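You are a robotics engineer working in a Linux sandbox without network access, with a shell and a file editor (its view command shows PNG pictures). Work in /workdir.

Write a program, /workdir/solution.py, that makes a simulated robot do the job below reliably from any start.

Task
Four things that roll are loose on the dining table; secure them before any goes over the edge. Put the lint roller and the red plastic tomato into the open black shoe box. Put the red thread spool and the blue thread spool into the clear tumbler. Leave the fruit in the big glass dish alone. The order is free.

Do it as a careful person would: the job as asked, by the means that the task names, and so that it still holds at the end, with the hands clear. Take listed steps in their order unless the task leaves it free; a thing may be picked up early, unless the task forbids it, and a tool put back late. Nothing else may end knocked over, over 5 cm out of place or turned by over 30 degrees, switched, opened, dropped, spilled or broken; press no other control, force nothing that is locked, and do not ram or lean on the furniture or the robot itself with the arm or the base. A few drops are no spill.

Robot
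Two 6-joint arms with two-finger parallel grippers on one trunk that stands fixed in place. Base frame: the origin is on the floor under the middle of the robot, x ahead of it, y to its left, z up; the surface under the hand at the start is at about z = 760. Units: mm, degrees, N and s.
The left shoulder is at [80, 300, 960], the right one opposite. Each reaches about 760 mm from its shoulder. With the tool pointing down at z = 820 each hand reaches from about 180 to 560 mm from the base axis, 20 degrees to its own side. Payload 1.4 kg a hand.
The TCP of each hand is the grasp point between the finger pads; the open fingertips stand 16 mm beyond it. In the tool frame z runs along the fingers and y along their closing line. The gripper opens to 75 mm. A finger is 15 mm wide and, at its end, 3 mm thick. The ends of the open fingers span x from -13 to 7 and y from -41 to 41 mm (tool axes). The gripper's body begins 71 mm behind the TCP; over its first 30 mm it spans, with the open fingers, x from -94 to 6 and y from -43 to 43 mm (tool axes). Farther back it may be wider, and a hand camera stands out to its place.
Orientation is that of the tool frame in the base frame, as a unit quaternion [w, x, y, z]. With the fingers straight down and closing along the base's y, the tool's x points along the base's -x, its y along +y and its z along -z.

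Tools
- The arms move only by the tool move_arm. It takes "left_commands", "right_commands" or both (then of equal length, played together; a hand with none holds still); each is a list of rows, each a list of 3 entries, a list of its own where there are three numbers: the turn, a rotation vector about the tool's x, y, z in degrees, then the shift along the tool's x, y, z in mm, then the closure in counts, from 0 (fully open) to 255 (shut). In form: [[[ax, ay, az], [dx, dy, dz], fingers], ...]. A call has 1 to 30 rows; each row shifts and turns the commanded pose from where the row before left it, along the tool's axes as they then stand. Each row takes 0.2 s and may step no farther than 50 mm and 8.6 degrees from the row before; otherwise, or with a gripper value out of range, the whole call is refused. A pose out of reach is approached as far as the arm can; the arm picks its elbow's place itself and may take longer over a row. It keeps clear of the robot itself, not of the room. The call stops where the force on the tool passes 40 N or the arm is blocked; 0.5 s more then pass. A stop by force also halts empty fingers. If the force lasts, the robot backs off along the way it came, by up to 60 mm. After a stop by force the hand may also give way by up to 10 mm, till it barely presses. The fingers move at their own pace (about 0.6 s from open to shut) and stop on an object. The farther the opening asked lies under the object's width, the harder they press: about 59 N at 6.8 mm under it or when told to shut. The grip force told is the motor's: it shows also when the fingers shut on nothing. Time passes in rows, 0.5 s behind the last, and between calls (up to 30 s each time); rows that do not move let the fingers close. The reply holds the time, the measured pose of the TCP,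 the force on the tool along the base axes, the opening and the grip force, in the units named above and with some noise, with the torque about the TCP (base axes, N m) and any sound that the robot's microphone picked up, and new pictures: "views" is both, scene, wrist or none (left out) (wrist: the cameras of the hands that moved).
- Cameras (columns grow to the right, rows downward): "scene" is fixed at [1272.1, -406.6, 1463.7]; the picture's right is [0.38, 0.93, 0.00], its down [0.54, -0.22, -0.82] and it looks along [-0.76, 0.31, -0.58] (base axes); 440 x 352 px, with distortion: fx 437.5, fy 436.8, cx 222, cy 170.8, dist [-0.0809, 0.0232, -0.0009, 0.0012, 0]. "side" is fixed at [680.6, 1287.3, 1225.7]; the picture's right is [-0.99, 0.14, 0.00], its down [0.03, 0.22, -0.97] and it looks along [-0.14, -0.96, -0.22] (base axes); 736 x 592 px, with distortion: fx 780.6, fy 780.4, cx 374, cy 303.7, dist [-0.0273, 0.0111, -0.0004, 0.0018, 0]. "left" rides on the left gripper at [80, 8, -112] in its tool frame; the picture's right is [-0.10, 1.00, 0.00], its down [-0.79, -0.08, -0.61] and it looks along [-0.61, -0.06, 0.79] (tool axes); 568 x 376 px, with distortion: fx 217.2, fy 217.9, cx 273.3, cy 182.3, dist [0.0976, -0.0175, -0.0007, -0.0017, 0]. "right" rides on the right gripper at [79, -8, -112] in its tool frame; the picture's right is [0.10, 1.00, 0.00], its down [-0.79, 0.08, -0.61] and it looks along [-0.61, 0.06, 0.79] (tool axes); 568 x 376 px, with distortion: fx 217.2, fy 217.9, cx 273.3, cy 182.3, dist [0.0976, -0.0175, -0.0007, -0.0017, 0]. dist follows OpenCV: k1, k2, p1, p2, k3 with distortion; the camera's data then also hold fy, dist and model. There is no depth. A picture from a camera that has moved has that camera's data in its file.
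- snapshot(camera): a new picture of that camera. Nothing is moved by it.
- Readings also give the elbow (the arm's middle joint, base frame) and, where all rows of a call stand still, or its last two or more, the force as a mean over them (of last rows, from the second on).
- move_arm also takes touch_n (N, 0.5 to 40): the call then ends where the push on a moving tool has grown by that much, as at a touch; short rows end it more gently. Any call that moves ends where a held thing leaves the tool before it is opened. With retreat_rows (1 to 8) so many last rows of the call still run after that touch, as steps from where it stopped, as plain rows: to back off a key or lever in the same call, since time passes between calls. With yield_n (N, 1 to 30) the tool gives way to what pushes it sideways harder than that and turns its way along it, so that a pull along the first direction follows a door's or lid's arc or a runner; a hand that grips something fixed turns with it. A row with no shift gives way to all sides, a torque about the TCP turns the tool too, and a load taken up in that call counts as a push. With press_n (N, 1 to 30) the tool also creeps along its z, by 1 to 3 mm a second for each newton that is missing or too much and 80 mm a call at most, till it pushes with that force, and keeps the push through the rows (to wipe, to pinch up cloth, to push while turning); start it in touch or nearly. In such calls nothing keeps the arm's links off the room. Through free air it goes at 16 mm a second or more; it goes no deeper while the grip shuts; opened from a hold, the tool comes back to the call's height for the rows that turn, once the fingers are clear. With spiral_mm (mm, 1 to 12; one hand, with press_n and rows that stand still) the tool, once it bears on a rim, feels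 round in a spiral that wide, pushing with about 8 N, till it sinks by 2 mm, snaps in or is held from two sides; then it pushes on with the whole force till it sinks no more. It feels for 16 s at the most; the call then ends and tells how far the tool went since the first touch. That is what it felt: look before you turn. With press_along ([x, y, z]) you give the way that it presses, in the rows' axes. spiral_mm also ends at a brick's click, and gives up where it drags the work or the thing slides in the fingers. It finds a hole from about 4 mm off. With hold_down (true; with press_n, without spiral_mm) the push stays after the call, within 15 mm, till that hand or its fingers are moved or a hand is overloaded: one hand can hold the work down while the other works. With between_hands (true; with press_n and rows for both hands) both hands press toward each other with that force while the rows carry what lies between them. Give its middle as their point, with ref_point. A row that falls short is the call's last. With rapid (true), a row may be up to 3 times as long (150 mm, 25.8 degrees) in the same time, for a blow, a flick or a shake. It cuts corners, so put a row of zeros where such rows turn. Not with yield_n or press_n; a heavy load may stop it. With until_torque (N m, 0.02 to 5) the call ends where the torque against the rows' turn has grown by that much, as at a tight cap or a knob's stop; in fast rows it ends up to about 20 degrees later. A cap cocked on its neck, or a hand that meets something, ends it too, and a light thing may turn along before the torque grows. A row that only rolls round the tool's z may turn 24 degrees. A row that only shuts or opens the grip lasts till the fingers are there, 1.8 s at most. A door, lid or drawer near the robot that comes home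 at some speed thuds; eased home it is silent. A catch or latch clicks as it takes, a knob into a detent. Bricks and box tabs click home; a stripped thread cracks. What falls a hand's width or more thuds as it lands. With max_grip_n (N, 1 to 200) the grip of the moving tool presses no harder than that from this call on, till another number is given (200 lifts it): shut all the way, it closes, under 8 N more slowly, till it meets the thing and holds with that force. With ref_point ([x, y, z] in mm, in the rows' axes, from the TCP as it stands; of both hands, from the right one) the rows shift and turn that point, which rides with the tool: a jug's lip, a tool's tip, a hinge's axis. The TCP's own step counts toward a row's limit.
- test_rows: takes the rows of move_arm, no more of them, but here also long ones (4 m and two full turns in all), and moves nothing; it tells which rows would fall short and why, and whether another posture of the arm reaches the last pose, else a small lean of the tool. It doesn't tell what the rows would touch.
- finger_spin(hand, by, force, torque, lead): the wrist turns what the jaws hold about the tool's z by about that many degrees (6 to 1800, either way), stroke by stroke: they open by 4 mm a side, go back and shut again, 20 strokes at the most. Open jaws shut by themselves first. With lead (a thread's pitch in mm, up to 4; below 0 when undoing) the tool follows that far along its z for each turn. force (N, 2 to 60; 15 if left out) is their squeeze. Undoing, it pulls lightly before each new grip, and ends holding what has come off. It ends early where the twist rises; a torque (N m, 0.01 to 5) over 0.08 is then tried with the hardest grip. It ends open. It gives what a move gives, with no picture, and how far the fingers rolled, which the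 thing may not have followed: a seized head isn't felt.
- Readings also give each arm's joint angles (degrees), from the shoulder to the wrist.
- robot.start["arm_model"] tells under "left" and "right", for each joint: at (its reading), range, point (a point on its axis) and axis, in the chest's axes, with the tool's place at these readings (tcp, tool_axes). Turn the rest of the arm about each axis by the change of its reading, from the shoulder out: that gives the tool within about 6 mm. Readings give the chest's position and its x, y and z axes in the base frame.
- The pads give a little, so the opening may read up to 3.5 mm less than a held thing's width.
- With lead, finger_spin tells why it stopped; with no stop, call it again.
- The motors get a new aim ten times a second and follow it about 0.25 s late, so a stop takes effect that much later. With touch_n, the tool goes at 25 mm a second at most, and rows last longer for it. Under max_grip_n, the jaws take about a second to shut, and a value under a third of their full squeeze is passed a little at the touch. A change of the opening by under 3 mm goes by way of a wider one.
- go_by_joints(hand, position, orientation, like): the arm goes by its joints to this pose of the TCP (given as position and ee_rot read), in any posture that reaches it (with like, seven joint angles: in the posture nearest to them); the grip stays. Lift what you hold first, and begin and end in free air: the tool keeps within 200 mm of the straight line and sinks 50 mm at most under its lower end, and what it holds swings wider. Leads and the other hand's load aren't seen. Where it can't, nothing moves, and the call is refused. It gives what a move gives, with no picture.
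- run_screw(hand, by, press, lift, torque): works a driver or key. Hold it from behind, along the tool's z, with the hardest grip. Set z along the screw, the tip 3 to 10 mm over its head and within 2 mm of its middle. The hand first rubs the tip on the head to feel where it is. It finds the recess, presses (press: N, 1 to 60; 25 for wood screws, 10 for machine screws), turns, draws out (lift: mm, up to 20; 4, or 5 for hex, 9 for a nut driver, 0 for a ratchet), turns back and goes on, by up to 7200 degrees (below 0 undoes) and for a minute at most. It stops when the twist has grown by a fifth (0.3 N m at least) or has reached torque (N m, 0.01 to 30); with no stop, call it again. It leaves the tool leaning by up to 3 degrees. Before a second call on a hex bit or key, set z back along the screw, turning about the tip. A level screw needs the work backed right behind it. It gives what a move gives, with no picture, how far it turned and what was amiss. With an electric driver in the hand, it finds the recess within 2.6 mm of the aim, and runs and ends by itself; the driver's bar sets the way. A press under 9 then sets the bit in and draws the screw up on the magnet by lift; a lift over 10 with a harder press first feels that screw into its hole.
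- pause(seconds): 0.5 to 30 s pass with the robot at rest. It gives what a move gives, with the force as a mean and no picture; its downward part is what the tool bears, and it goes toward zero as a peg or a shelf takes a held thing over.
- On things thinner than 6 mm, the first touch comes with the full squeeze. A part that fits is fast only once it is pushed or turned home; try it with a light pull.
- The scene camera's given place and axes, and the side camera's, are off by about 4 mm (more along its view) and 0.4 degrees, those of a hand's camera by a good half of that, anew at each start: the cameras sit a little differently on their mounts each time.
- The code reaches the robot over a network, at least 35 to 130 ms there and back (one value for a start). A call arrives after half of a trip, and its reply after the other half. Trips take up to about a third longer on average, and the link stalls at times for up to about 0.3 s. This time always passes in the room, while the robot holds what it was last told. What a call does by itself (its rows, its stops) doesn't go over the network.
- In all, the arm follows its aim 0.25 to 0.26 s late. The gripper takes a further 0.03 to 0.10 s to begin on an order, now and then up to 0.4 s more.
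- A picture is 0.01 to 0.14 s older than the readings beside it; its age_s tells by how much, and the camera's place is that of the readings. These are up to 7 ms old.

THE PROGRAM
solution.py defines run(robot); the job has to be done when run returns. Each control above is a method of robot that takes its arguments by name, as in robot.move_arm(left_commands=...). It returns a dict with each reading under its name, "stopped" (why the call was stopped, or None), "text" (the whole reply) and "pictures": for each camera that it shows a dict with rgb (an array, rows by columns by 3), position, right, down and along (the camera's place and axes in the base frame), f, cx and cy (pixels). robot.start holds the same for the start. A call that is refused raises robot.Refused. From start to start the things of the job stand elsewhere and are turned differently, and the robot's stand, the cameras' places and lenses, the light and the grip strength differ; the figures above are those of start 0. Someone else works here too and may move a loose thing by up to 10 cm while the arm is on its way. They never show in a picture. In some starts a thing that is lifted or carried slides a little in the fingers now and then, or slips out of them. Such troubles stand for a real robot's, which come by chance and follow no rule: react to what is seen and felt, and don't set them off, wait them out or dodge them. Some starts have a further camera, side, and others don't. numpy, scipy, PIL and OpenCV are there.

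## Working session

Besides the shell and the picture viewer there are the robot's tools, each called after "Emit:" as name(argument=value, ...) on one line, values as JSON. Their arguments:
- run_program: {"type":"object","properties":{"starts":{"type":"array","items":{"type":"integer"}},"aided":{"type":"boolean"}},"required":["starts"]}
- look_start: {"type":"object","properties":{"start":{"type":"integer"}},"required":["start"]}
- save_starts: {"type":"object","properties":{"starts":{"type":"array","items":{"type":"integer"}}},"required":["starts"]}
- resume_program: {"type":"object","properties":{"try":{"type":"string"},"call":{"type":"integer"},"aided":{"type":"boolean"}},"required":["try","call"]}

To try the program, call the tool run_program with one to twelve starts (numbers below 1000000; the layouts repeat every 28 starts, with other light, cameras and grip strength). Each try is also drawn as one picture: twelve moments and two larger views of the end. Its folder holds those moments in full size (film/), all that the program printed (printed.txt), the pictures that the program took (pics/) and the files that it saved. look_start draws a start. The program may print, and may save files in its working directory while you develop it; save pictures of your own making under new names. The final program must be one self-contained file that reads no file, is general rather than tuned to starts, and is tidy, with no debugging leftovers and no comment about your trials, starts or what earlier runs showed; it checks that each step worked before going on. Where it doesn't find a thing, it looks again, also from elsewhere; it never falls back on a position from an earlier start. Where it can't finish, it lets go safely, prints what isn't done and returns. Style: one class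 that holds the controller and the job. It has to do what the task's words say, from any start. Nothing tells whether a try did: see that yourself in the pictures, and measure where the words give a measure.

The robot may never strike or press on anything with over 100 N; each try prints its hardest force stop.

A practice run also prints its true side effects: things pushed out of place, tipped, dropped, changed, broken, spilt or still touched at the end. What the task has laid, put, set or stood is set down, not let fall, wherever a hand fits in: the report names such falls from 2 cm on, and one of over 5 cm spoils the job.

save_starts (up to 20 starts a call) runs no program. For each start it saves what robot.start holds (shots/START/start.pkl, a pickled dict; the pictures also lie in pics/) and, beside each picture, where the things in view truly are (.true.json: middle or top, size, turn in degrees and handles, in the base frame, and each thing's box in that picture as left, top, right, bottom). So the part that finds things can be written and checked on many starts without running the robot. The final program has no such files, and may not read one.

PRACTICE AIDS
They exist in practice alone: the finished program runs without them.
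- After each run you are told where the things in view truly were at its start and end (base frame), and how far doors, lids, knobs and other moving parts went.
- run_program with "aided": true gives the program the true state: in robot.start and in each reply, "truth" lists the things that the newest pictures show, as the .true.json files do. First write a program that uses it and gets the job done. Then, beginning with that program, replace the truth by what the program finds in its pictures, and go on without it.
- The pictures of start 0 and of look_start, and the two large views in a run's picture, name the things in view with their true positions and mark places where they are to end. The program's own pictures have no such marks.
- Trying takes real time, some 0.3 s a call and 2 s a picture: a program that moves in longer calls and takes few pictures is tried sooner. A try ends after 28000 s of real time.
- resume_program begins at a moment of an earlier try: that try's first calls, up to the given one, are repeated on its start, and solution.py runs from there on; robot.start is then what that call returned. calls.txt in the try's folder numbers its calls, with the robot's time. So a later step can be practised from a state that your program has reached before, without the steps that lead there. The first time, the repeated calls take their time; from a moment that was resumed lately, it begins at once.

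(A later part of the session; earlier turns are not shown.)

View /workdir/runs/010_start19/film.png

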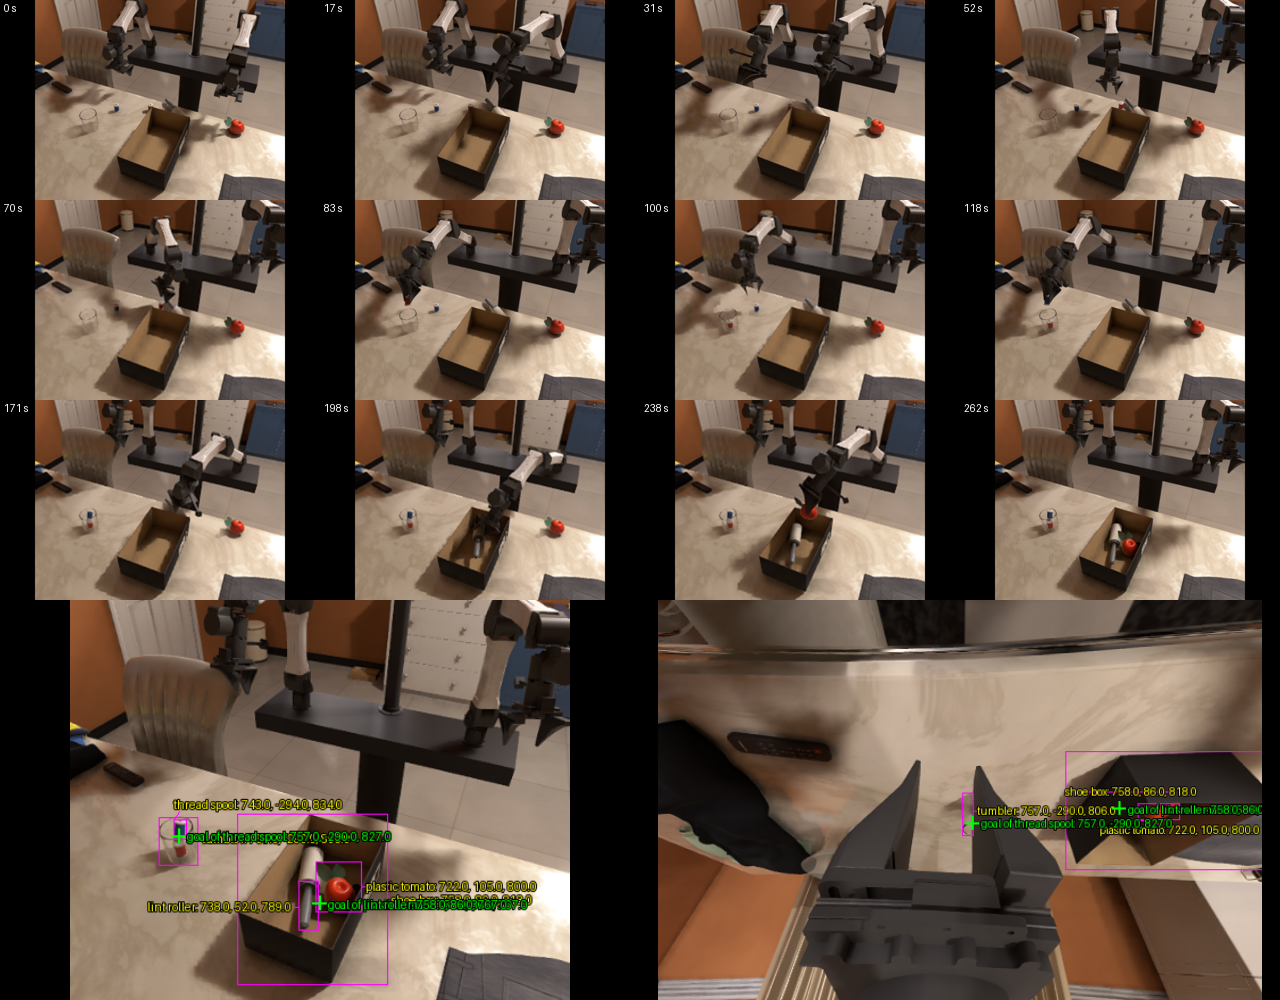

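```bash
cd /workdir; wc -l src/*.py; cat src/a_head.py
```

```text
  341 src/a_head.py
  492 src/b_vision.py
  492 src/c_plan.py
  407 src/d_job.py
 1732 total
"""Put the lint roller and the tomato into the shoe box and both spools into the tumbler.

Things are found by fitting their outlines to the pictures. One Kalman filter holds their
places together with the errors of the cameras and of the arms' joint readings. Grasps, places
and paths are searched against a sphere model of the arm, and every step is checked by sight
or by the grip before the next one. Units are mm and degrees; a pose is a 4 x 4 matrix.
"""
from contextlib import contextmanager
from functools import partial
from types import SimpleNamespace

import cv2
import numpy as np
from scipy.spatial.transform import Rotation

TABLE = 760.0
HOME_OF = {"lint roller": "shoe box", "tomato": "shoe box",
           "red spool": "tumbler", "blue spool": "tumbler"}
THINGS = ("shoe box", "tumbler", *HOME_OF)
WORK_AREA = np.array([[300.0, -540.0], [900.0, 580.0]])
BOX = np.array([155.5, 95.5, 116.0])
TUMBLER_RADIUS, TUMBLER_HEIGHT = 38.2, 91.5
TOMATO_RADIUS, LEAFY_OFFSET = 34.8, 23.0
FLOOR = {"shoe box": 2.0, "tumbler": 11.5}

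SHOULDER = {"left": np.array([60.0, 300.0, 960.0]), "right": np.array([60.0, -300.0, 960.0])}
SHOULDER_OFFSET, ELBOW_STRAIGHT = 20.0, 13.76
LINKS = np.array([264.0, 252.3, 73.8])
WRIST_TO_TCP = np.array([43.6, 0.0, 166.6])
JOINT_RANGE = np.array([[-100, -60, 36, -84, -80, -112], [100, 105, 160, 84, 80, 112]], float)
JOINT_LAG = np.array([0.23, 0.8, 0.45, 0.33, 0.3, 0.26])
JOINT_GIVE = np.array([0.0, 0.05, 0.065, 0.27, 0.27, 0.27])
STRAIGHTEST_ELBOW = 31.0
FULL_OPENING = 75.0
OTHER = {"left": "right", "right": "left"}
PARKED = {"left": np.array([22.0, 0, 92, 72, 0, 0]), "right": np.array([-8.0, 0, 92, 72, 0, 0])}
FAST, CARRY, SLOW = 40.0, 30.0, 14.0
SLIDE_COST, GOOD_COST, POOR_COST, WORST_COST = 5.0, 12.0, 16.0, 75.0
MOST_TRIES, MOST_SLIDES, MOST_STEPS = 12, 3, 60
EASY_REACH, FARTHEST_SLIDE, WALL_OPENING = 490.0, 70.0, 44.0

# Standard deviations: joint offsets that last, those that come and go, and camera mounts.
OFFSET_SD = np.array([0.8, 0.8, 1.0, 2.0, 2.0, 3.0])
PLAY_SD = np.array([0.15, 0.25, 0.3, 0.4, 0.4, 0.4])
MOUNT_SD = {"scene": [4, 4, 7, 0.4, 0.4, 0.4], "left": [1.5, 1.5, 2, 0.3, 0.3, 0.3],
            "right": [1.5, 1.5, 2, 0.3, 0.3, 0.3]}

UNKNOWN_SD = np.array([40, 40, 1.5, 0.5, 0.5, 25])
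LOOSE_SD = np.array([30, 30, 12, 20, 20, 25])
NUDGED_SD = np.array([3, 3, 0.3, 0.1, 0.1, 1])
SLIDE_SD = np.array([4, 1, 4, 1.5, 6, 1.5])

X_AXIS, Y_AXIS, Z_AXIS = np.eye(3)
DARK, STEP, RED, BLUE, LINE, GREY = range(6)


def unit(v):
    return v / np.maximum(np.linalg.norm(v, axis=-1, keepdims=True), 1e-9)


def dot(a, b):
    return np.einsum("...i,...i->...", a, b)


def turn(axis, degrees):
    """Poses that only turn about the axis with that number."""
    angle = np.radians(degrees)
    i, j = (axis + 1) % 3, (axis + 2) % 3
    pose = np.tile(np.eye(4), np.shape(angle) + (1, 1))
    pose[..., i, i] = pose[..., j, j] = np.cos(angle)
    pose[..., j, i] = np.sin(angle)
    pose[..., i, j] = -pose[..., j, i]
    return pose


def shift(offset):
    pose = np.tile(np.eye(4), np.shape(offset)[:-1] + (1, 1))
    pose[..., :3, 3] = offset
    return pose


def inverse(pose):
    return np.linalg.inv(pose)


def origin(pose):
    return pose[..., :3, 3]


def apply(pose, points):
    return points @ np.swapaxes(pose[..., :3, :3], -1, -2) + pose[..., None, :3, 3]


def nudge(pose, twist):
    """The pose shifted by twist[:3] and turned about its own origin by twist[3:]."""
    rotation = Rotation.from_rotvec(twist[..., 3:].reshape(-1, 3), degrees=True).as_matrix()
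    result = shift(origin(pose) + twist[..., :3])
    result[..., :3, :3] = rotation.reshape(twist.shape[:-1] + (3, 3)) @ pose[..., :3, :3]
    return result


def difference(pose, start):
    """The twist that nudges start to pose."""
    rotation = pose[..., :3, :3] @ np.swapaxes(start[..., :3, :3], -1, -2)
    vector = Rotation.from_matrix(rotation.reshape(-1, 3, 3)).as_rotvec(degrees=True)
    return np.concatenate([origin(pose) - origin(start), vector.reshape(rotation.shape[:-1])], -1)


FINGERS_DOWN = turn(1, 180.0)


def forward(hand, q):
    """The tool's pose, and the places of elbow, wrist pitch joint and wrist, at joints q."""
    slope = 90 - np.cumsum(q[..., 1:4], -1) + [0, ELBOW_STRAIGHT, 0]
    out = SHOULDER_OFFSET + np.cumsum(LINKS * np.cos(np.radians(slope)), -1)
    up = np.cumsum(LINKS * np.sin(np.radians(slope)), -1)
    base = shift(SHOULDER[hand]) @ turn(2, q[..., 0])
    joints = np.stack([out, 0 * out, up], -1)
    wrist = base @ shift(joints[..., 2, :]) @ turn(1, -90 - slope[..., 2]) @ turn(0, q[..., 4])
    return wrist @ FINGERS_DOWN @ turn(2, q[..., 5]) @ shift(WRIST_TO_TCP), apply(base, joints)


def joints_for(hand, tool):
    """Joints for a tool pose; out of reach, the elbow's angle goes on falling below straight."""
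    wrist = origin(tool @ shift(-WRIST_TO_TCP)) - SHOULDER[hand]
    heading = np.degrees(np.arctan2(wrist[..., 1], wrist[..., 0]))
    local = turn(2, -heading) @ tool
    slope = np.arctan2(local[..., 0, 2], -local[..., 2, 2]) - np.pi / 2
    lean = np.degrees(np.arcsin(np.clip(local[..., 1, 2], -1, 1)))
    out = np.hypot(wrist[..., 0], wrist[..., 1]) - SHOULDER_OFFSET - LINKS[2] * np.cos(slope)
    up = wrist[..., 2] - LINKS[2] * np.sin(slope)
    cosine = (out ** 2 + up ** 2 - LINKS[0] ** 2 - LINKS[1] ** 2) / (2 * LINKS[0] * LINKS[1])
    bend = np.arccos(np.clip(cosine, -1, 1))
    raised = np.arctan2(up, out) + np.arctan2(LINKS[1] * np.sin(bend),
                                              LINKS[0] + LINKS[1] * np.cos(bend))
    shoulder, slope = 90 - np.degrees(raised), np.degrees(slope)
    elbow = np.degrees(bend) + ELBOW_STRAIGHT
    roll = FINGERS_DOWN @ turn(0, -lean) @ turn(1, 90 + slope) @ local
    return np.stack([heading, shoulder, elbow - 100 * np.maximum(cosine - 1, 0),
                     90 - slope - shoulder - elbow, lean,
                     np.degrees(np.arctan2(roll[..., 1, 0], roll[..., 0, 0]))], -1)


def edge(points, tangent, outward, kind, faces=0.0, also_faces=0.0):
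    """Rows for a sharp edge that shows while both given normals face the eye."""
    columns = [points, tangent, outward, faces, also_faces, kind]
    return np.stack([np.broadcast_to(c, points.shape) for c in columns], 1)


def straight_edge(start, end, count, *rest):
    fractions = (np.arange(count)[:, None] + 0.5) / count
    return edge(start + fractions * (end - start), unit(end - start), *rest)


def circle(count):
    angle = 2 * np.pi * np.arange(count) / count
    return np.stack([np.cos(angle), np.sin(angle), 0 * angle], 1)


def round_edge(z, radius, count, *rest):
    return edge(circle(count) * radius + z * Z_AXIS, np.cross(Z_AXIS, circle(count)), *rest)


def flank(start, end, count, kind):
    """Rows of z, radius, slope and kind along a turned surface between two (z, radius) pairs."""
    span = np.subtract(end, start)
    return [[*(start + span * (i + 0.5) / count), span[1] / span[0], kind] for i in range(count)]


def box_outline():
    edges = []
    for side in range(4):
        out = turn(2, 90.0 * side)[:3, 0]
        along, top = np.cross(Z_AXIS, out), BOX[2] * Z_AXIS
        first, last = (out - along) * BOX, (out + along) * BOX
        count = 12 if side % 2 else 8
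        edges += [straight_edge(first + top - out, last + top - out, count, Z_AXIS, DARK, out),
                  straight_edge(first + top, last + top, count, Z_AXIS, DARK, -out),
                  straight_edge(first, last, count, -Z_AXIS, DARK, out),
                  straight_edge(first, first + top, 5, -along, DARK, out, along),
                  straight_edge(last, last + top, 5, along, DARK, out, -along)]
    return SimpleNamespace(edges=np.vstack(edges), flanks=[], blur=0.004)


def tumbler_outline():
    rim = round_edge(TUMBLER_HEIGHT, TUMBLER_RADIUS, 40, circle(40), LINE)
    return SimpleNamespace(edges=rim, flanks=[], blur=0.008)


def spool_outline(colour):
    edges = []
    for end in (1, -1):
        axis = end * Z_AXIS
        edges += [round_edge(17.5 * end, 13.8, 14, axis, DARK, circle(14), axis),
                  round_edge(16.0 * end, 12.4, 14, axis, colour, circle(14), -axis),
                  round_edge(21.5 * end, 3.0, 5, circle(5), DARK, axis)]
    return SimpleNamespace(edges=np.vstack(edges), blur=0.02,
                           flanks=flank((-14, 12.4), (11, 12.4), 7, colour))


def roller_outline():
    edges = []
    for end in (1, -1):
        axis = end * Z_AXIS
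        edges += [round_edge(51 + 50 * end, 25, 18, axis, STEP, circle(18)),
                  round_edge(51 + 56 * end, 19.5, 10, circle(10), GREY, axis, -circle(10))]
    flanks = (flank((4, 25), (98, 25), 9, STEP) + flank((-60, 11), (-14, 9), 4, GREY)
              + flank((-98, 10.5), (-60, 11), 4, GREY) + flank((-108, 5), (-101, 10), 2, GREY))
    return SimpleNamespace(edges=np.vstack(edges), flanks=flanks, blur=0.012)


def finger_outline(opening):
    inner = np.array([[-1, -0.4, 13], [-8.4, -0.2, 8], [-16, 0, 0.5], [-25.4, 0, -13], [-30, 0, -21]])
    outer = np.array([[8, 2.4, 4], [8, 3.9, -6], [8, 6.5, -18], [8, 10.6, -28], [8, 16.2, -41]])
    edges = []
    for side in (1, -1):
        for line, outward in ((inner, -side * Y_AXIS), (outer, side * Y_AXIS)):
            line = (line + Y_AXIS * opening / 2) * [1, side, 1]
            edges += [straight_edge(a, b, 2, outward, DARK) for a, b in zip(line, line[1:])]
        tip = np.array([[6, side * (opening / 2 + 1.2), 13.6]] * 4)
        edges.append(edge(tip, Y_AXIS, Z_AXIS, DARK))
    return SimpleNamespace(edges=np.vstack(edges), flanks=[], blur=0.003)


OUTLINES = {"shoe box": box_outline(), "tumbler": tumbler_outline(),
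            "lint roller": roller_outline(), "tomato": SimpleNamespace(blur=0.03),
            "red spool": spool_outline(RED), "blue spool": spool_outline(BLUE)}


def outline_from(shape, eye, stride):
    """Points of a shape's outline for each eye, with outward normals, kinds and visibility."""
    eye = eye[:, None].astype(np.float32)
    if shape is OUTLINES["tomato"]:
        across = unit(np.cross(eye, [0.6, 0.8, 0.01]))
        ring = circle(32)[:, :1] * across + circle(32)[:, 1:2] * unit(np.cross(eye, across))
        sine = np.minimum(TOMATO_RADIUS / np.linalg.norm(eye, axis=-1, keepdims=True), 1)
        normal = ring * np.sqrt(1 - sine ** 2) + unit(eye) * sine
        return normal * TOMATO_RADIUS, normal, np.full(32, RED), np.ones(normal.shape[:2], bool)
    edges = shape.edges[::stride].astype(np.float32)
    point, tangent, outward, faces, also_faces, kind = edges.swapaxes(0, 1)
    sight = eye - point
    normal = unit(np.cross(tangent, sight))
    normal *= np.sign(dot(normal, outward))[..., None]
    shows = (dot(sight, faces) >= 0) & (dot(sight, also_faces) >= 0)
    parts = [(point + 0 * sight, normal, kind[:, 0], shows)]
    for side in (1, -1) if shape.flanks else ():
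        z, radius, slope, kind = np.float32(shape.flanks[::stride]).T
        cosine = (radius + slope * (eye[..., 2] - z)) / (np.hypot(eye[..., 0], eye[..., 1]) + 1e-6)
        angle = np.arctan2(eye[..., 1], eye[..., 0]) + side * np.arccos(np.clip(cosine, -1, 1))
        x, y = np.cos(angle), np.sin(angle)
        parts.append((np.stack([x * radius, y * radius, z + 0 * x], -1),
                      unit(np.stack([x, y, 0 * x - slope], -1)), kind, np.abs(cosine) < 1))
    point, normal, kind, shows = zip(*parts)
    return np.hstack(point), np.hstack(normal), np.hstack(kind).astype(int), np.hstack(shows)


def beads(start, end, count):
    """A row of spheres (x, y, z, radius)."""
    return np.linspace(start, end, count)


BODIES = {"lint roller": np.vstack([beads((0, 0, 16, 25), (0, 0, 86, 25), 5),
                                    beads((0, 0, -98, 11), (0, 0, -12, 11), 7)]),
          "tomato": np.array([[0, 0, 0, TOMATO_RADIUS]]),
          "red spool": beads((0, 0, -9, 14), (0, 0, 9, 14), 3),
          "blue spool": beads((0, 0, -9, 14), (0, 0, 9, 14), 3)}

# How a thing can rest: its turn, the height of its origin, and the headings to be told apart.
UPRIGHT, LYING = np.eye(4), turn(1, 90.0)
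SPOOL_RESTS = [(UPRIGHT, 21.5, [0]), (LYING, 14.0, np.arange(0, 180, 15))]
RESTS = {"shoe box": [(UPRIGHT, 0.0, np.arange(0, 180, 4))], "tumbler": [(UPRIGHT, 0.0, [0])],
         "lint roller": [(LYING, 25.0, np.arange(0, 360, 6))], "tomato": [(UPRIGHT, 32.0, [0])],
         "red spool": SPOOL_RESTS, "blue spool": SPOOL_RESTS}

# For the search: its step, how many spots it tries, and the point that shows the thing's colour.
SEARCH = {"shoe box": (14, 400, (0, 0, BOX[2])), "tumbler": (4, 50000, (0, 0, TUMBLER_HEIGHT)),
          "lint roller": (6, 2500, (0, 0, -60)), "tomato": (4, 1500, (0, 0, 0)),
          "red spool": (4, 500, (0, 0, 0)), "blue spool": (4, 500, (0, 0, 0))}
# The merit of a fit that tells against a thing, confirms it, finds it anew, and ends a search.
MISSING, FAIR, FOUND, SURE = 0.35, 0.48, 0.6, 0.72

# For the grip: the readings that mean a hold, the openings on the way in and for letting go,
# and the weight.
SPOOL_GRIP = SimpleNamespace(least=21, most=33, before=56, after=36, weight=0.0)
GRIPS = {"lint roller": SimpleNamespace(least=43, most=54, before=75, after=66, weight=1.0),
         "tomato": SimpleNamespace(least=56, most=73.5, before=75, after=75, weight=0.25),
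         "red spool": SPOOL_GRIP, "blue spool": SPOOL_GRIP}
PAD_CENTRE = np.array([-3.0, 0.0, 3.0])
GRASP_STEP = np.array([20.0, 10, 8, 3, 12, 20, 6])
RELEASE_STEP = np.array([20.0, 10, 10, 18, 14, 10, 20, 20, 6, 15])
MOVE_STEP = np.append(GRASP_STEP, RELEASE_STEP)

FINGER = np.array([[5, 1.5, 13, 2], [-3, 1.5, 12, 2], [5, 2, 3, 2.5], [-11, 2, 3, 2.5],
                   [5, 2.5, -7, 3], [-19, 2.5, -7, 3], [4, 3.5, -18, 4], [-26, 3, -19, 3.5],
                   [2, 6, -30, 6.5], [-17, 5, -30, 5.5], [-33, 4, -31, 4.5], [0, 9, -43, 9],
                   [-22, 8, -45, 8], [-43, 5, -45, 6], [-2, 12, -57, 12], [-30, 11, -58, 11],
                   [-56, 7, -59, 8], [-76, 7, -68, 8]])
HAND = np.vstack([*(beads((-81, y, -84, 15), (-8, y, -84, 15), 4) for y in (-31, 0, 31)),
                  beads((-44, 0, -112, 31), (-44, 0, -167, 32), 3),
                  beads((0, 0, -121, 9), (60, 0, -121, 9), 5), beads((87, -8, -121, 16), (87, 8, -121, 16), 2)])


def hand_spheres(opening):
    finger = FINGER + [0, opening / 2, 0, 0]
    return np.vstack([finger, finger * [1, -1, 1, 1], HAND])


def crowding(gap):
    """The cost of passing an obstacle at this distance."""
    return (3 * (np.maximum(24 - gap, 0) / 24) ** 2 + 0.14 * np.maximum(10 - gap, 0) ** 2
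            + 10 * np.maximum(3 - gap, 0))


def strain(q):
    """The cost of joints near or beyond their limits."""
    room = np.minimum(q - JOINT_RANGE[0], JOINT_RANGE[1] - q)
    return (0.4 * (np.maximum(8 - room, 0) / 8) ** 2 + 3 * np.maximum(-room, 0)).sum(-1)


def between(stops, counts):
    """Points on the straight pieces between stops (last axis but one), so many to each piece."""
    weights = [np.eye(len(counts) + 1)[:1]]
    for i, count in enumerate(counts):
        weights.append(np.linspace(*np.eye(len(counts) + 1)[i:i + 2], count + 1)[1:])
    return np.vstack(weights) @ stops


def hand_blocks(opening):
    """Corners of the convex pieces of the gripper that its own camera sees."""
    finger = np.array([[8, 0, 16], [8, 3, 14], [-6, 0, 13], [-18, 0, -1], [-60, 0, -56],
                       [8, 0, -70], [8, 7, -18]]) + Y_AXIS * opening / 2
    root = np.array([[8, 0, -18], [8, 7, -18], [8, 21, -48], [10, 30, -60], [10, 27, -76],
                     [8, 0, -86], [-60, 0, -70]]) + Y_AXIS * opening / 2
    body = np.array([[x, y, z] for x in (-90, 0) for y in (-42, 42) for z in (-61, -125)])
    return [finger, finger * [1, -1, 1], root, root * [1, -1, 1], body]


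class Hitch(Exception):
    """A step did not work out."""
```

```bash
cd /workdir; cat src/b_vision.py
```

```text
class Job:
    """The controller and the job."""

    def __init__(self, robot):
        self.robot = robot
        self.reading = robot.start
        self.random = np.random.default_rng(0)
        self.white = {}
        self.place = {}
        self.last_known = {}
        self.tries = dict.fromkeys(THINGS, 0)
        self.finger_checks = dict.fromkeys(SHOULDER, 0)
        self.caution = dict.fromkeys(HOME_OF, 0.0)
        self.bad_sights = {name: [] for name in HOME_OF}
        self.box_stood = None
        self.slides = 0
        self.way_out = None
        self.leaves = np.zeros((0, 4))
        self.held = None
        self.sightings = {name: [] for name in THINGS}
        self.leaf_view = 0.0
        self.command = {hand: self.read_tool(hand) for hand in SHOULDER}
        self.mount = {hand: inverse(self.command[hand]) @ self.given_pose(robot.start["pictures"][hand])
                      for hand in SHOULDER}
        self.closure = dict.fromkeys(SHOULDER, 0)
        self.opening = dict.fromkeys(SHOULDER, FULL_OPENING)
        spreads = {**{name: np.ones(6) for name in THINGS}, **MOUNT_SD,
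                   **{(hand, "offset"): OFFSET_SD for hand in SHOULDER},
                   **{(hand, "play"): PLAY_SD for hand in SHOULDER}}
        self.slot = {key: slice(6 * i, 6 * i + 6) for i, key in enumerate(spreads)}
        self.covariance = np.diag(np.concatenate(list(spreads.values())) ** 2)
        self.state = np.zeros(len(self.covariance))

    # Estimates

    def read_tool(self, hand):
        w, x, y, z = self.reading[hand + "_ee_rot"]
        pose = shift(np.array(self.reading[hand + "_position"], float))
        pose[:3, :3] = Rotation.from_quat([x, y, z, w]).as_matrix()
        return pose

    def joint_error(self, hand, state):
        return state[..., self.slot[hand, "offset"]] + state[..., self.slot[hand, "play"]]

    def joints(self, hand):
        """The joints as they truly stand."""
        return joints_for(hand, self.read_tool(hand)) + self.joint_error(hand, self.state)

    def tool(self, hand):
        return forward(hand, self.joints(hand))[0]

    def eye(self, hand):
        return origin(self.tool(hand) @ self.mount[hand])

    def camera(self, view, state):
        pose = view.given @ nudge(np.eye(4), state[..., self.slot[view.name]])
        if view.name in SHOULDER:
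            q = joints_for(view.name, view.tool) + self.joint_error(view.name, state)
            pose = forward(view.name, q)[0] @ inverse(view.tool) @ pose
        return pose

    def let_play(self, hand, travel):
        """Forget part of a hand's passing error after it has moved that far."""
        slot, kept = self.slot[hand, "play"], np.exp(-travel / 250)
        self.state[slot] *= kept
        self.covariance[slot] *= kept
        self.covariance[:, slot] *= kept
        self.covariance[slot, slot] += np.diag(PLAY_SD ** 2) * (1 - kept ** 2)

    def put(self, name, pose, spread):
        """Begin a thing's estimate afresh; a container takes its contents along."""
        for content in self.contents(name):
            self.place[content] = shift(origin(pose - self.place[name])) @ self.place[content]
            self.loosen(content, LOOSE_SD)
        if name == "tomato":
            self.leaf_view = 0.0
        slot = self.slot[name]
        self.place[name], self.sightings[name] = pose, []
        self.covariance[slot] = self.covariance[:, slot] = 0
        self.covariance[slot, slot] = np.diag(np.square(spread))

    def loosen(self, name, spread):
        """Allow for a thing having been nudged."""
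        self.covariance[self.slot[name], self.slot[name]] += np.diag(np.square(spread))

    def middle(self, name):
        return origin(self.place[name]) + {"shoe box": BOX[2], "tumbler": 70}.get(name, 0) * Z_AXIS

    def is_home(self, name):
        return (name in HOME_OF and name in self.place
                and self.contains(HOME_OF[name], self.place[name]))

    def contents(self, container):
        return [name for name, home in HOME_OF.items() if home == container and self.is_home(name)]

    def contains(self, container, pose):
        if container not in self.place:
            return False
        x, y, _ = np.abs(origin(inverse(self.place[container]) @ pose)).T
        if container == "tumbler":
            return np.hypot(x, y) < TUMBLER_RADIUS
        return (x < BOX[0]) & (y < BOX[1])

    def freedom(self, name, pose):
        """How far a thing that was newly found may be from a plain resting pose."""
        if name in HOME_OF and self.contains(HOME_OF[name], pose):
            return LOOSE_SD if HOME_OF[name] == "tumbler" else LOOSE_SD * [1, 1, 0.5, 0.3, 0.3, 1]
        return UNKNOWN_SD * [1, 1, 2 if name == "tomato" else 1, 1, 1, 1]

    def expect(self, view, name, pose):
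        """The prior of a pose as this view shows it, and how it depends on the state."""
        probes = np.eye(len(self.state)) * 0.01
        back = self.camera(view, self.state) @ inverse(self.camera(view, self.state + probes))
        own = probes[:, self.slot[name]] if name in THINGS else np.zeros((len(probes), 6))
        jacobian = difference(back @ nudge(pose, own), pose).T / 0.01
        if name not in THINGS:
            jacobian[:, :self.slot[view.name].start] = jacobian[:, self.slot[view.name].stop:] = 0
        return SimpleNamespace(pose=pose, jacobian=jacobian,
                               covariance=jacobian @ self.covariance @ jacobian.T)

    def fuse(self, prior, fit):
        gain = self.covariance @ prior.jacobian.T @ np.linalg.inv(fit.before)
        self.state += gain @ fit.change
        self.covariance -= gain @ (fit.before - fit.after) @ gain.T
        for name in self.place:
            self.place[name] = nudge(self.place[name], self.state[self.slot[name]])
        self.state[:6 * len(THINGS)] = 0

    # Pictures

    @staticmethod
    def given_pose(picture):
        pose = shift(np.array(picture["position"], float))
        axes = np.stack([picture["right"], picture["down"], picture["along"]], 1)
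        pose[:3, :3] = Rotation.from_matrix(axes).as_matrix()
        return pose

    def view_of(self, name, picture):
        """A picture made ready for measuring: balanced to the table, with the gripper masked."""
        view = SimpleNamespace(name=name, picture=picture, given=self.given_pose(picture),
                               f=picture["f"], free=np.zeros(picture["rgb"].shape[:2], np.uint8))
        view.free[3:-3, 3:-3] = 1
        if name in SHOULDER:
            view.tool = self.read_tool(name)
        view.pose = self.camera(view, self.state)
        for block in hand_blocks(self.reading[name + "_gripper_width"]) if name in SHOULDER else ():
            pixels = self.project(view, apply(self.tool(name), block))
            cv2.fillConvexPoly(view.free, cv2.convexHull(pixels.astype(np.int32)), 0)
        view.free = cv2.erode(view.free, np.ones((7, 7), np.uint8))
        rgb = cv2.GaussianBlur(picture["rgb"].astype(np.float32), (0, 0), 0.6)
        if name not in self.white:
            spots = self.grid(np.array([[400, -500], [850, 500]]), 10, TABLE)
            colours = self.sample(rgb, self.project(view, spots[self.in_picture(view, spots)]))
            bright = colours[colours.sum(1) >= np.median(colours.sum(1))]
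            self.white[name] = np.median(bright, 0) + 1
        r, g, b = np.moveaxis(rgb / self.white[name], -1, 0)
        view.light = (r + g + b) / 3
        view.red = r - g - 0.8 * np.maximum(g - b, 0)
        view.blue = b - r
        view.green = g - r
        view.features = np.dstack([view.light, view.red, view.blue])
        return view

    @staticmethod
    def grid(area, step, z):
        axes = [np.arange(low, high, step) for low, high in area.T]
        return np.stack(np.meshgrid(*axes, z), -1).reshape(-1, 3).astype(float)

    @staticmethod
    def project(view, points):
        pose, lens = view.pose.astype(np.float32), view.picture
        local = (points.astype(np.float32) - origin(pose)) @ pose[:3, :3]
        depth = np.maximum(local[..., 2], 1.0)
        x, y = local[..., 0] / depth, local[..., 1] / depth
        k1, k2, p1, p2, _ = np.float32(lens["dist"])
        r2 = np.minimum(x * x + y * y, 3 if view.name in SHOULDER else 1.5)
        scale = 1 + r2 * (k1 + k2 * r2) + np.clip(2 * p1 * y + 2 * p2 * x, -0.02, 0.02)
        return np.stack([lens["cx"] + lens["f"] * (x * scale + p2 * r2),
                         lens["cy"] + lens["fy"] * (y * scale + p1 * r2)], -1)

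    @staticmethod
    def sample(image, pixels):
        flat = pixels.reshape(-1, 2).astype(np.float32)
        rows = np.resize(flat, (len(flat) // 256 + 1, 256, 2))
        values = cv2.remap(image, rows, None, cv2.INTER_LINEAR, borderMode=cv2.BORDER_REPLICATE)
        values = values.reshape((-1,) + image.shape[2:])[:len(flat)]
        return values.reshape(pixels.shape[:-1] + image.shape[2:])

    def in_picture(self, view, points):
        ahead = (points - origin(view.pose)) @ view.pose[:3, 2] > 20
        return ahead & (self.sample(view.free, self.project(view, points)) > 0)

    def behind_box(self, eye, points):
        """Whether a wall of the box stands between the eye and the points."""
        hidden = np.zeros((points - eye).shape[:-1], bool)
        if "shoe box" in self.place:
            box = self.place["shoe box"]
            points, eye = (points - origin(box)) @ box[:3, :3], (eye - origin(box)) @ box[:3, :3]
            sight = eye - points + 1e-6
            for axis in (0, 1):
                for wall in (BOX[axis], -BOX[axis]):
                    part = (wall - points[..., axis]) / sight[..., axis]
                    across = points[..., 1 - axis] + part * sight[..., 1 - axis]
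                    hidden |= ((part > 0) & (part < 1) & (np.abs(across) < BOX[1 - axis] + 3)
                               & (points[..., 2] + part * sight[..., 2] < BOX[2] + 3))
        return hidden

    @staticmethod
    def behind_spheres(eye, points, spheres):
        length = np.linalg.norm(eye - points, axis=-1)[..., None]
        sight = (eye - points) / length
        offset = spheres[:, :3] - points[..., None, :]
        along = dot(offset, sight[..., None, :])
        miss = dot(offset, offset) - along ** 2
        return ((miss < spheres[:, 3] ** 2) & (along > 3) & (along < length)).any(-1)

    def body(self, name, pose):
        spheres = np.vstack([BODIES[name], self.leaves]) if name == "tomato" else BODIES[name]
        return np.column_stack([apply(pose, spheres[:, :3]), spheres[:, 3]])

    def arm_spheres(self, hand, q, carried):
        """Centres and radii of the spheres of the forearm and of those that ride with the tool."""
        tool, joints = forward(hand, q)
        mix = np.array([[1, 0, 0], [0.8, 0.2, 0], [0.6, 0.4, 0], [0.4, 0.6, 0], [0.2, 0.8, 0],
                        [0, 1, 0], [0, 0.5, 0.5]])
        centres = np.concatenate([apply(tool, carried[..., :3]), mix @ joints], -2)
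        return centres, np.append(carried.reshape((-1,) + carried.shape[-2:])[0, :, 3], [36] * 7)

    def blockers(self, view, name):
        """Spheres of everything else that may hide a thing in this view."""
        spheres = [self.body(other, self.place[other]) + [0, 0, 0, 2] for other in HOME_OF
                   if other in self.place and other != name]
        for hand in SHOULDER:
            if hand != view.name:
                fingers = hand_spheres(self.opening[hand])
                centres, radii = self.arm_spheres(hand, self.joints(hand), fingers)
                spheres.append(np.column_stack([centres, radii + 10]))
        if self.held and self.held.name != name:
            pose = self.tool(self.held.hand) @ self.held.pose
            spheres.append(self.body(self.held.name, pose) + [0, 0, 0, 4])
        return np.vstack(spheres)

    def outline(self, view, name, poses, stride=1):
        """World points and normals of an outline at these poses, which show, and their share."""
        eye = origin(view.pose)
        shape = OUTLINES.get(name) or finger_outline(self.reading[view.name + "_gripper_width"])
        local_eye = dot(np.swapaxes(poses[:, :3, :3], 1, 2), (eye - origin(poses))[:, None])
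        points, normals, kinds, faces = outline_from(shape, local_eye, stride)
        poses = poses.astype(np.float32)
        points, normals = apply(poses, points), normals @ np.swapaxes(poses[:, :3, :3], 1, 2)
        shows = faces & self.in_picture(view, points) if name in THINGS else faces
        if name in THINGS[1:]:
            shows = shows & ~self.behind_box(eye.astype(np.float32), points)
        return points, normals, kinds, shows, faces

    def edge_strength(self, view, points, steps, kinds, count, gap):
        """Strength of the expected edges, 1 for a clear one, at up to count steps to each side."""
        start = self.project(view, points)
        stride = self.project(view, points + steps) - start
        offsets = np.arange(-count - gap, count + gap + 1, dtype=np.float32)[:, None]
        profile = self.sample(view.features, start[..., None, :] + offsets * stride[..., None, :])
        light, half = profile[..., 0], (gap + 1) // 2
        size, level = 2 * count + 1, light[..., gap:gap + 2 * count + 1].mean(-1)[..., None] + 0.1
        rise = (profile[..., gap + half:gap + half + size, :]
                - profile[..., gap - half:gap - half + size, :])
        groove = np.minimum(light[..., :size], light[..., -size:]) - light[..., gap:gap + size]
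        strengths = [rise[..., 0] / 0.13, np.abs(rise[..., 0]) / 0.09, -rise[..., 1] / 0.16,
                     -rise[..., 2] / 0.14, groove / 0.07,
                     np.maximum(rise[..., 0] - rise[..., 2], -2 * rise[..., 2]) / 0.15]
        return np.choose(kinds[:, None], strengths) / level

    def rate(self, view, name, poses, step):
        """A coarse mark for each pose: how much of its outline has an edge within two steps."""
        marks, stride = [], 3 if len(poses) > 2000 else 1
        for chunk in np.array_split(poses, len(poses) // 1000 + 1):
            points, normals, kinds, shows, faces = self.outline(view, name, chunk, stride)
            pixel = np.linalg.norm(origin(chunk) - origin(view.pose), axis=-1) / view.f
            steps = normals * np.maximum(step, 1.2 * pixel).astype(np.float32)[:, None, None]
            strength = self.edge_strength(view, points, steps, kinds, 1, 1).max(-1)
            total = (np.clip(strength, 0, 1.5) * shows).sum(1)
            marks.append(total / (0.7 * shows.sum(1) + 0.3 * faces.sum(1)))
        return np.concatenate(marks)

    def fit(self, view, name, prior, pose):
        """Draw an outline from this pose onto the edges of the picture."""
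        eye, blockers = origin(view.pose), self.blockers(view, name)
        sight = origin(pose) - eye
        blur = OUTLINES[name].blur if name in THINGS else 0.003
        before = prior.covariance + np.diag([0.3 + 1e-5 * sight @ sight] * 3
                                            + [(60 * blur) ** 2] * 3)
        before[:3, :3] += np.outer(sight, sight) * blur ** 2
        stiffness = np.linalg.inv(before)
        for count in (8, 6, 4, 3, 3):
            points, normals, kinds, shows, faces = self.outline(view, name, pose[None])
            shows = shows[0] & ~self.behind_spheres(eye, points[0], blockers)
            if name == "lint roller":
                roll = self.body(name, pose)[:5] - [0, 0, 0, 2]
                faces = faces & ~self.behind_spheres(eye, points[0], roll)
                shows &= faces[0]
            if shows.sum() < 8:
                return None
            points, normals, kinds = points[0, shows], normals[0, shows], kinds[shows]
            step = np.maximum(0.6 * np.linalg.norm(points - eye, axis=1) / view.f, 0.6)
            strength = self.edge_strength(view, points, normals * step[:, None], kinds, count, 4)
            window = np.exp(-0.5 * (np.arange(-count, count + 1) / count) ** 2)
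            peak = np.clip(np.argmax(strength * window, 1), 1, 2 * count - 1)
            left, top, right = (strength[np.arange(len(peak)), peak + i] for i in (-1, 0, 1))
            fine = np.clip(0.5 * (left - right) / np.minimum(left - 2 * top + right, -1e-6), -1, 1)
            offset = (peak - count + fine) * step
            tolerance = step + 25 * blur
            jacobian = np.hstack([normals, np.radians(np.cross(points - origin(pose), normals))])
            pull, move = stiffness @ difference(pose, prior.pose), np.zeros(6)
            for _ in range(4):
                miss = (offset - jacobian @ move) / tolerance
                weight = np.clip(top - 0.2, 0, 1) / (1 + (2 * miss / count) ** 2) ** 2
                weighted = jacobian.T * weight / tolerance ** 2
                after = np.linalg.inv(weighted @ jacobian + stiffness)
                move = after @ (weighted @ offset - pull)
            pose = nudge(pose, move)
        change = difference(pose, prior.pose)
        found = np.clip(top, 0, 1) * np.exp(-0.5 * (miss / 1.2) ** 2)
        return SimpleNamespace(pose=pose, change=change, before=before, after=after,
                               quality=found.mean(), share=shows.sum() / faces.sum(),
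                               surprise=change @ stiffness @ change)

    @staticmethod
    def merit(fit):
        return fit.quality * fit.share ** 0.3 - 0.004 * fit.surprise if fit else 0.0

    def leaders(self, view, name, poses, step, count):
        """The best rated of these poses that differ from each other."""
        for keep in (1500, 300) if len(poses) > 2000 else (300,):
            poses = poses[np.argsort(-self.rate(view, name, poses, step))[:keep]]
        chosen = []
        while len(poses) and len(chosen) < count:
            chosen.append(poses[0])
            apart = difference(poses, poses[0])
            poses = poses[np.linalg.norm(apart * [1, 1, 1, 0.5, 0.5, 0.5], axis=1) > 3 * step]
        return chosen

    def track(self, view, name, prior):
        """The best fit of a thing about where it is expected."""
        twists = self.random.multivariate_normal(np.zeros(6), 1.5 * prior.covariance, 400)
        starts = [prior.pose] + self.leaders(view, name, nudge(prior.pose, twists), 2.5, 3)
        fits = [self.fit(view, name, prior, pose) for pose in starts]
        if self.held and self.held.name == name:
            return max(fits, key=lambda fit: fit.quality - 0.01 * fit.surprise if fit else 0)
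        return max(fits, key=self.merit)

    @staticmethod
    def colour_cue(view, name):
        """A picture that is 1 or more where the thing may be."""
        size = max(3, int(36 * view.f / abs(view.pose[2, 3] - TABLE)) | 1)
        level, near = view.light + 0.1, np.ones((max(5, size // 2 | 1),) * 2, np.uint8)
        if name == "shoe box":
            return cv2.blur(-view.blue / level, (3 * size, 3 * size)) / 0.05
        if name == "tumbler":
            return 1 + level
        if name == "lint roller":
            hue = cv2.blur(view.blue / level, (3, 3))
            ground = cv2.morphologyEx(hue, cv2.MORPH_OPEN, np.ones((size, size), np.uint8))
            return (hue - ground) / 0.03 * (hue > -0.18) * (view.light > 0.16)
        colour = view.blue if name == "blue spool" else view.red
        least = 0.6 if name == "tomato" else 0.45 if view.name in SHOULDER else 0.22
        return cv2.dilate(colour / level, near) / least

    def roller_likeness(self, view, poses):
        """From 0 to 1: a grey handle that is bluer than its ground, in line with a pale roll."""
        line = apply(poses, np.outer([-90, -70, -50, -30, 25, 50, 75], Z_AXIS))
        side = 21 * unit(np.cross(poses[:, None, :3, 2], line[:, :4] - origin(view.pose)))
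        points = np.hstack([line, line[:, :4] + side, line[:, :4] - side])
        light, red, blue = np.moveaxis(self.sample(view.features, self.project(view, points)), 2, 0)
        hue = blue / (light + 0.1)
        bluer = hue[:, :4] - np.minimum(hue[:, 7:11], hue[:, 11:])
        handle = np.min([(light[:, :4] - 0.1) / 0.12, (bluer + 0.02) / 0.12,
                         (hue[:, :4] + 0.22) / 0.14], 0)
        roll = np.minimum((light - 0.26) / 0.14, 2 - np.hypot(hue, 2 * red) / 0.2)[:, 4:7]
        shows = self.in_picture(view, line) & ~self.behind_box(origin(view.pose), line)
        marks = np.clip(np.hstack([handle, roll]), 0, 1) * shows
        return np.sort(marks[:, :4], 1)[:, 1:].mean(1) * np.sort(marks[:, 4:], 1)[:, 1:].mean(1)

    def candidates(self, view, name, cue):
        """Resting poses within the area at which the picture has the thing's colour."""
        step, count, telling_point = SEARCH[name]
        poses = []
        for rest, height, headings in RESTS[name]:
            spots = self.grid(WORK_AREA, step, TABLE + height)
            probes = spots + apply(rest, np.array([telling_point])) * Z_AXIS
            value = self.sample(cue, self.project(view, probes)) * self.in_picture(view, probes)
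            order = np.argsort(-value)[:count]
            turns = turn(2, np.array(headings, float)) @ rest @ shift(-np.array(telling_point))
            poses.append((shift(probes[order[value[order] >= 1]])[:, None] @ turns))
        if HOME_OF.get(name) == "tumbler" and "tumbler" in self.place:
            twists = self.random.uniform([-20, -20, 24, -100, -100, 0], [20, 20, 80, 100, 100, 0],
                                         (6000, 6))
            inside = nudge(self.place["tumbler"], twists)
            poses.append(inside[self.sample(cue, self.project(view, origin(inside))) >= 1])
        poses = np.vstack([group.reshape(-1, 4, 4) for group in poses])
        if self.is_home(name):
            poses = poses[self.contains(HOME_OF[name], poses)]
        if name == "lint roller" and len(poses):
            poses = poses[self.roller_likeness(view, poses) > 0.3]
        return poses

    def search(self, view, name):
        """The best fit of a thing anywhere in the area, and the resting pose that it came from."""
        cue = self.colour_cue(view, name)
        poses, best, start = self.candidates(view, name, cue), None, None
        for pose in self.leaders(view, name, poses, SEARCH[name][0] / 2, 10) if len(poses) else ():
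            prior = self.expect(view, name, pose)
            prior.jacobian[:, self.slot[name]] = 0
            prior.covariance = (prior.jacobian @ self.covariance @ prior.jacobian.T
                                + np.diag(self.freedom(name, pose) ** 2))
            fit = self.fit(view, name, prior, pose)
            if fit and name == "lint roller":
                fit.quality *= min(1, 0.55 + self.roller_likeness(view, fit.pose[None])[0])
            if self.merit(fit) > self.merit(best) and fit.pose[0, 3] > WORK_AREA[0, 0]:
                best, start = fit, pose
        return best, start

    def observe(self, view, name, wanted):
        """Measure a thing in a view, and search for it if it is in doubt. Gives the fit."""
        fit, missing = None, False
        if name in self.place:
            prior = self.expect(view, name, self.place[name])
            fit = self.track(view, name, prior)
            missing = (fit and fit.quality < MISSING and self.is_plain(view, name, fit)
                       and not self.is_home(name))
        if (wanted or missing or not self.is_sure(name)) and self.merit(fit) < SURE:
            found, start = self.search(view, name)
            if self.merit(found) > max(FOUND, self.merit(fit) + 0.08):
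                fit = self.fit(view, name, prior, found.pose) if name in self.place else None
                if not fit or fit.surprise > 16 or fit.quality < found.quality - 0.1:
                    self.put(name, start, self.freedom(name, start))
                    prior = self.expect(view, name, start)
                    fit = self.fit(view, name, prior, found.pose)
        if self.merit(fit) < FAIR or fit.surprise > 25:
            if missing:
                self.sightings[name] = []
            return None
        self.fuse(prior, fit)
        view.pose = self.camera(view, self.state)
        self.sightings[name].append(SimpleNamespace(eye=origin(view.pose),
                                                    plain=self.is_plain(view, name, fit)))
        if name == "tomato" and view.name in SHOULDER and fit.share > 0.8:
            self.observe_leaves(view, origin(fit.pose))
        return fit

    def is_plain(self, view, name, fit):
        """Whether a hand's camera has most of the thing in view, from near."""
        near = np.linalg.norm(self.middle(name) - origin(view.pose)) < 480
        return view.name in SHOULDER and near and fit.share > (0.4 if name == "shoe box" else 0.7)

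    def is_sure(self, name):
        """Whether the thing was seen at its place from two sides, and once in plain view."""
        sightings = self.sightings[name] if name in self.place else []
        return (any(sighting.plain for sighting in sightings)
                and np.ptp([sighting.eye for sighting in sightings], axis=0).max() > 40)

    def observe_fingers(self, view):
        """Calibrate a hand's camera against the fingers that it sees."""
        prior = self.expect(view, "fingers", self.tool(view.name))
        fit = self.track(view, "fingers", prior)
        if self.merit(fit) > 0.5:
            self.fuse(prior, fit)
            view.pose = self.camera(view, self.state)

    def observe_held(self, view):
        """Measure how the held thing sits in the fingers, unless it is in the box's shade."""
        held, tool = self.held, self.tool(self.held.hand)
        pose = tool @ held.pose
        if self.contains("shoe box", pose) and pose[2, 3] < TABLE + BOX[2] + 25:
            return
        axes = difference(tool @ nudge(np.eye(4), np.diag(SLIDE_SD)) @ held.pose, pose)
        fit = self.track(view, held.name, SimpleNamespace(pose=pose, covariance=axes.T @ axes))
        if self.merit(fit) > FAIR:
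            held.pose = inverse(tool) @ fit.pose

    def observe_leaves(self, view, centre):
        """Model the tomato's leaves as small spheres, from a view as steep as any before."""
        steepness = unit(origin(view.pose) - centre)[2]
        if steepness < self.leaf_view - 0.03:
            return
        self.leaf_view = max(self.leaf_view, steepness)
        spots = np.vstack([circle(30) * radius for radius in (43, 58, 73)]) + 12 * Z_AXIS
        green = (view.green > 0.12 * view.light) & (view.blue < view.green + 0.05)
        green = cv2.blur(np.float32(green | (view.light < 0.3) & (view.red < 0.02)), (5, 5))
        leaf = self.sample(green, self.project(view, spots + centre)) > 0.4
        leaf &= self.in_picture(view, spots + centre)
        spots = spots[leaf] @ self.place["tomato"][:3, :3]
        self.leaves = np.column_stack([spots, np.full(len(spots), 6.0)])
```

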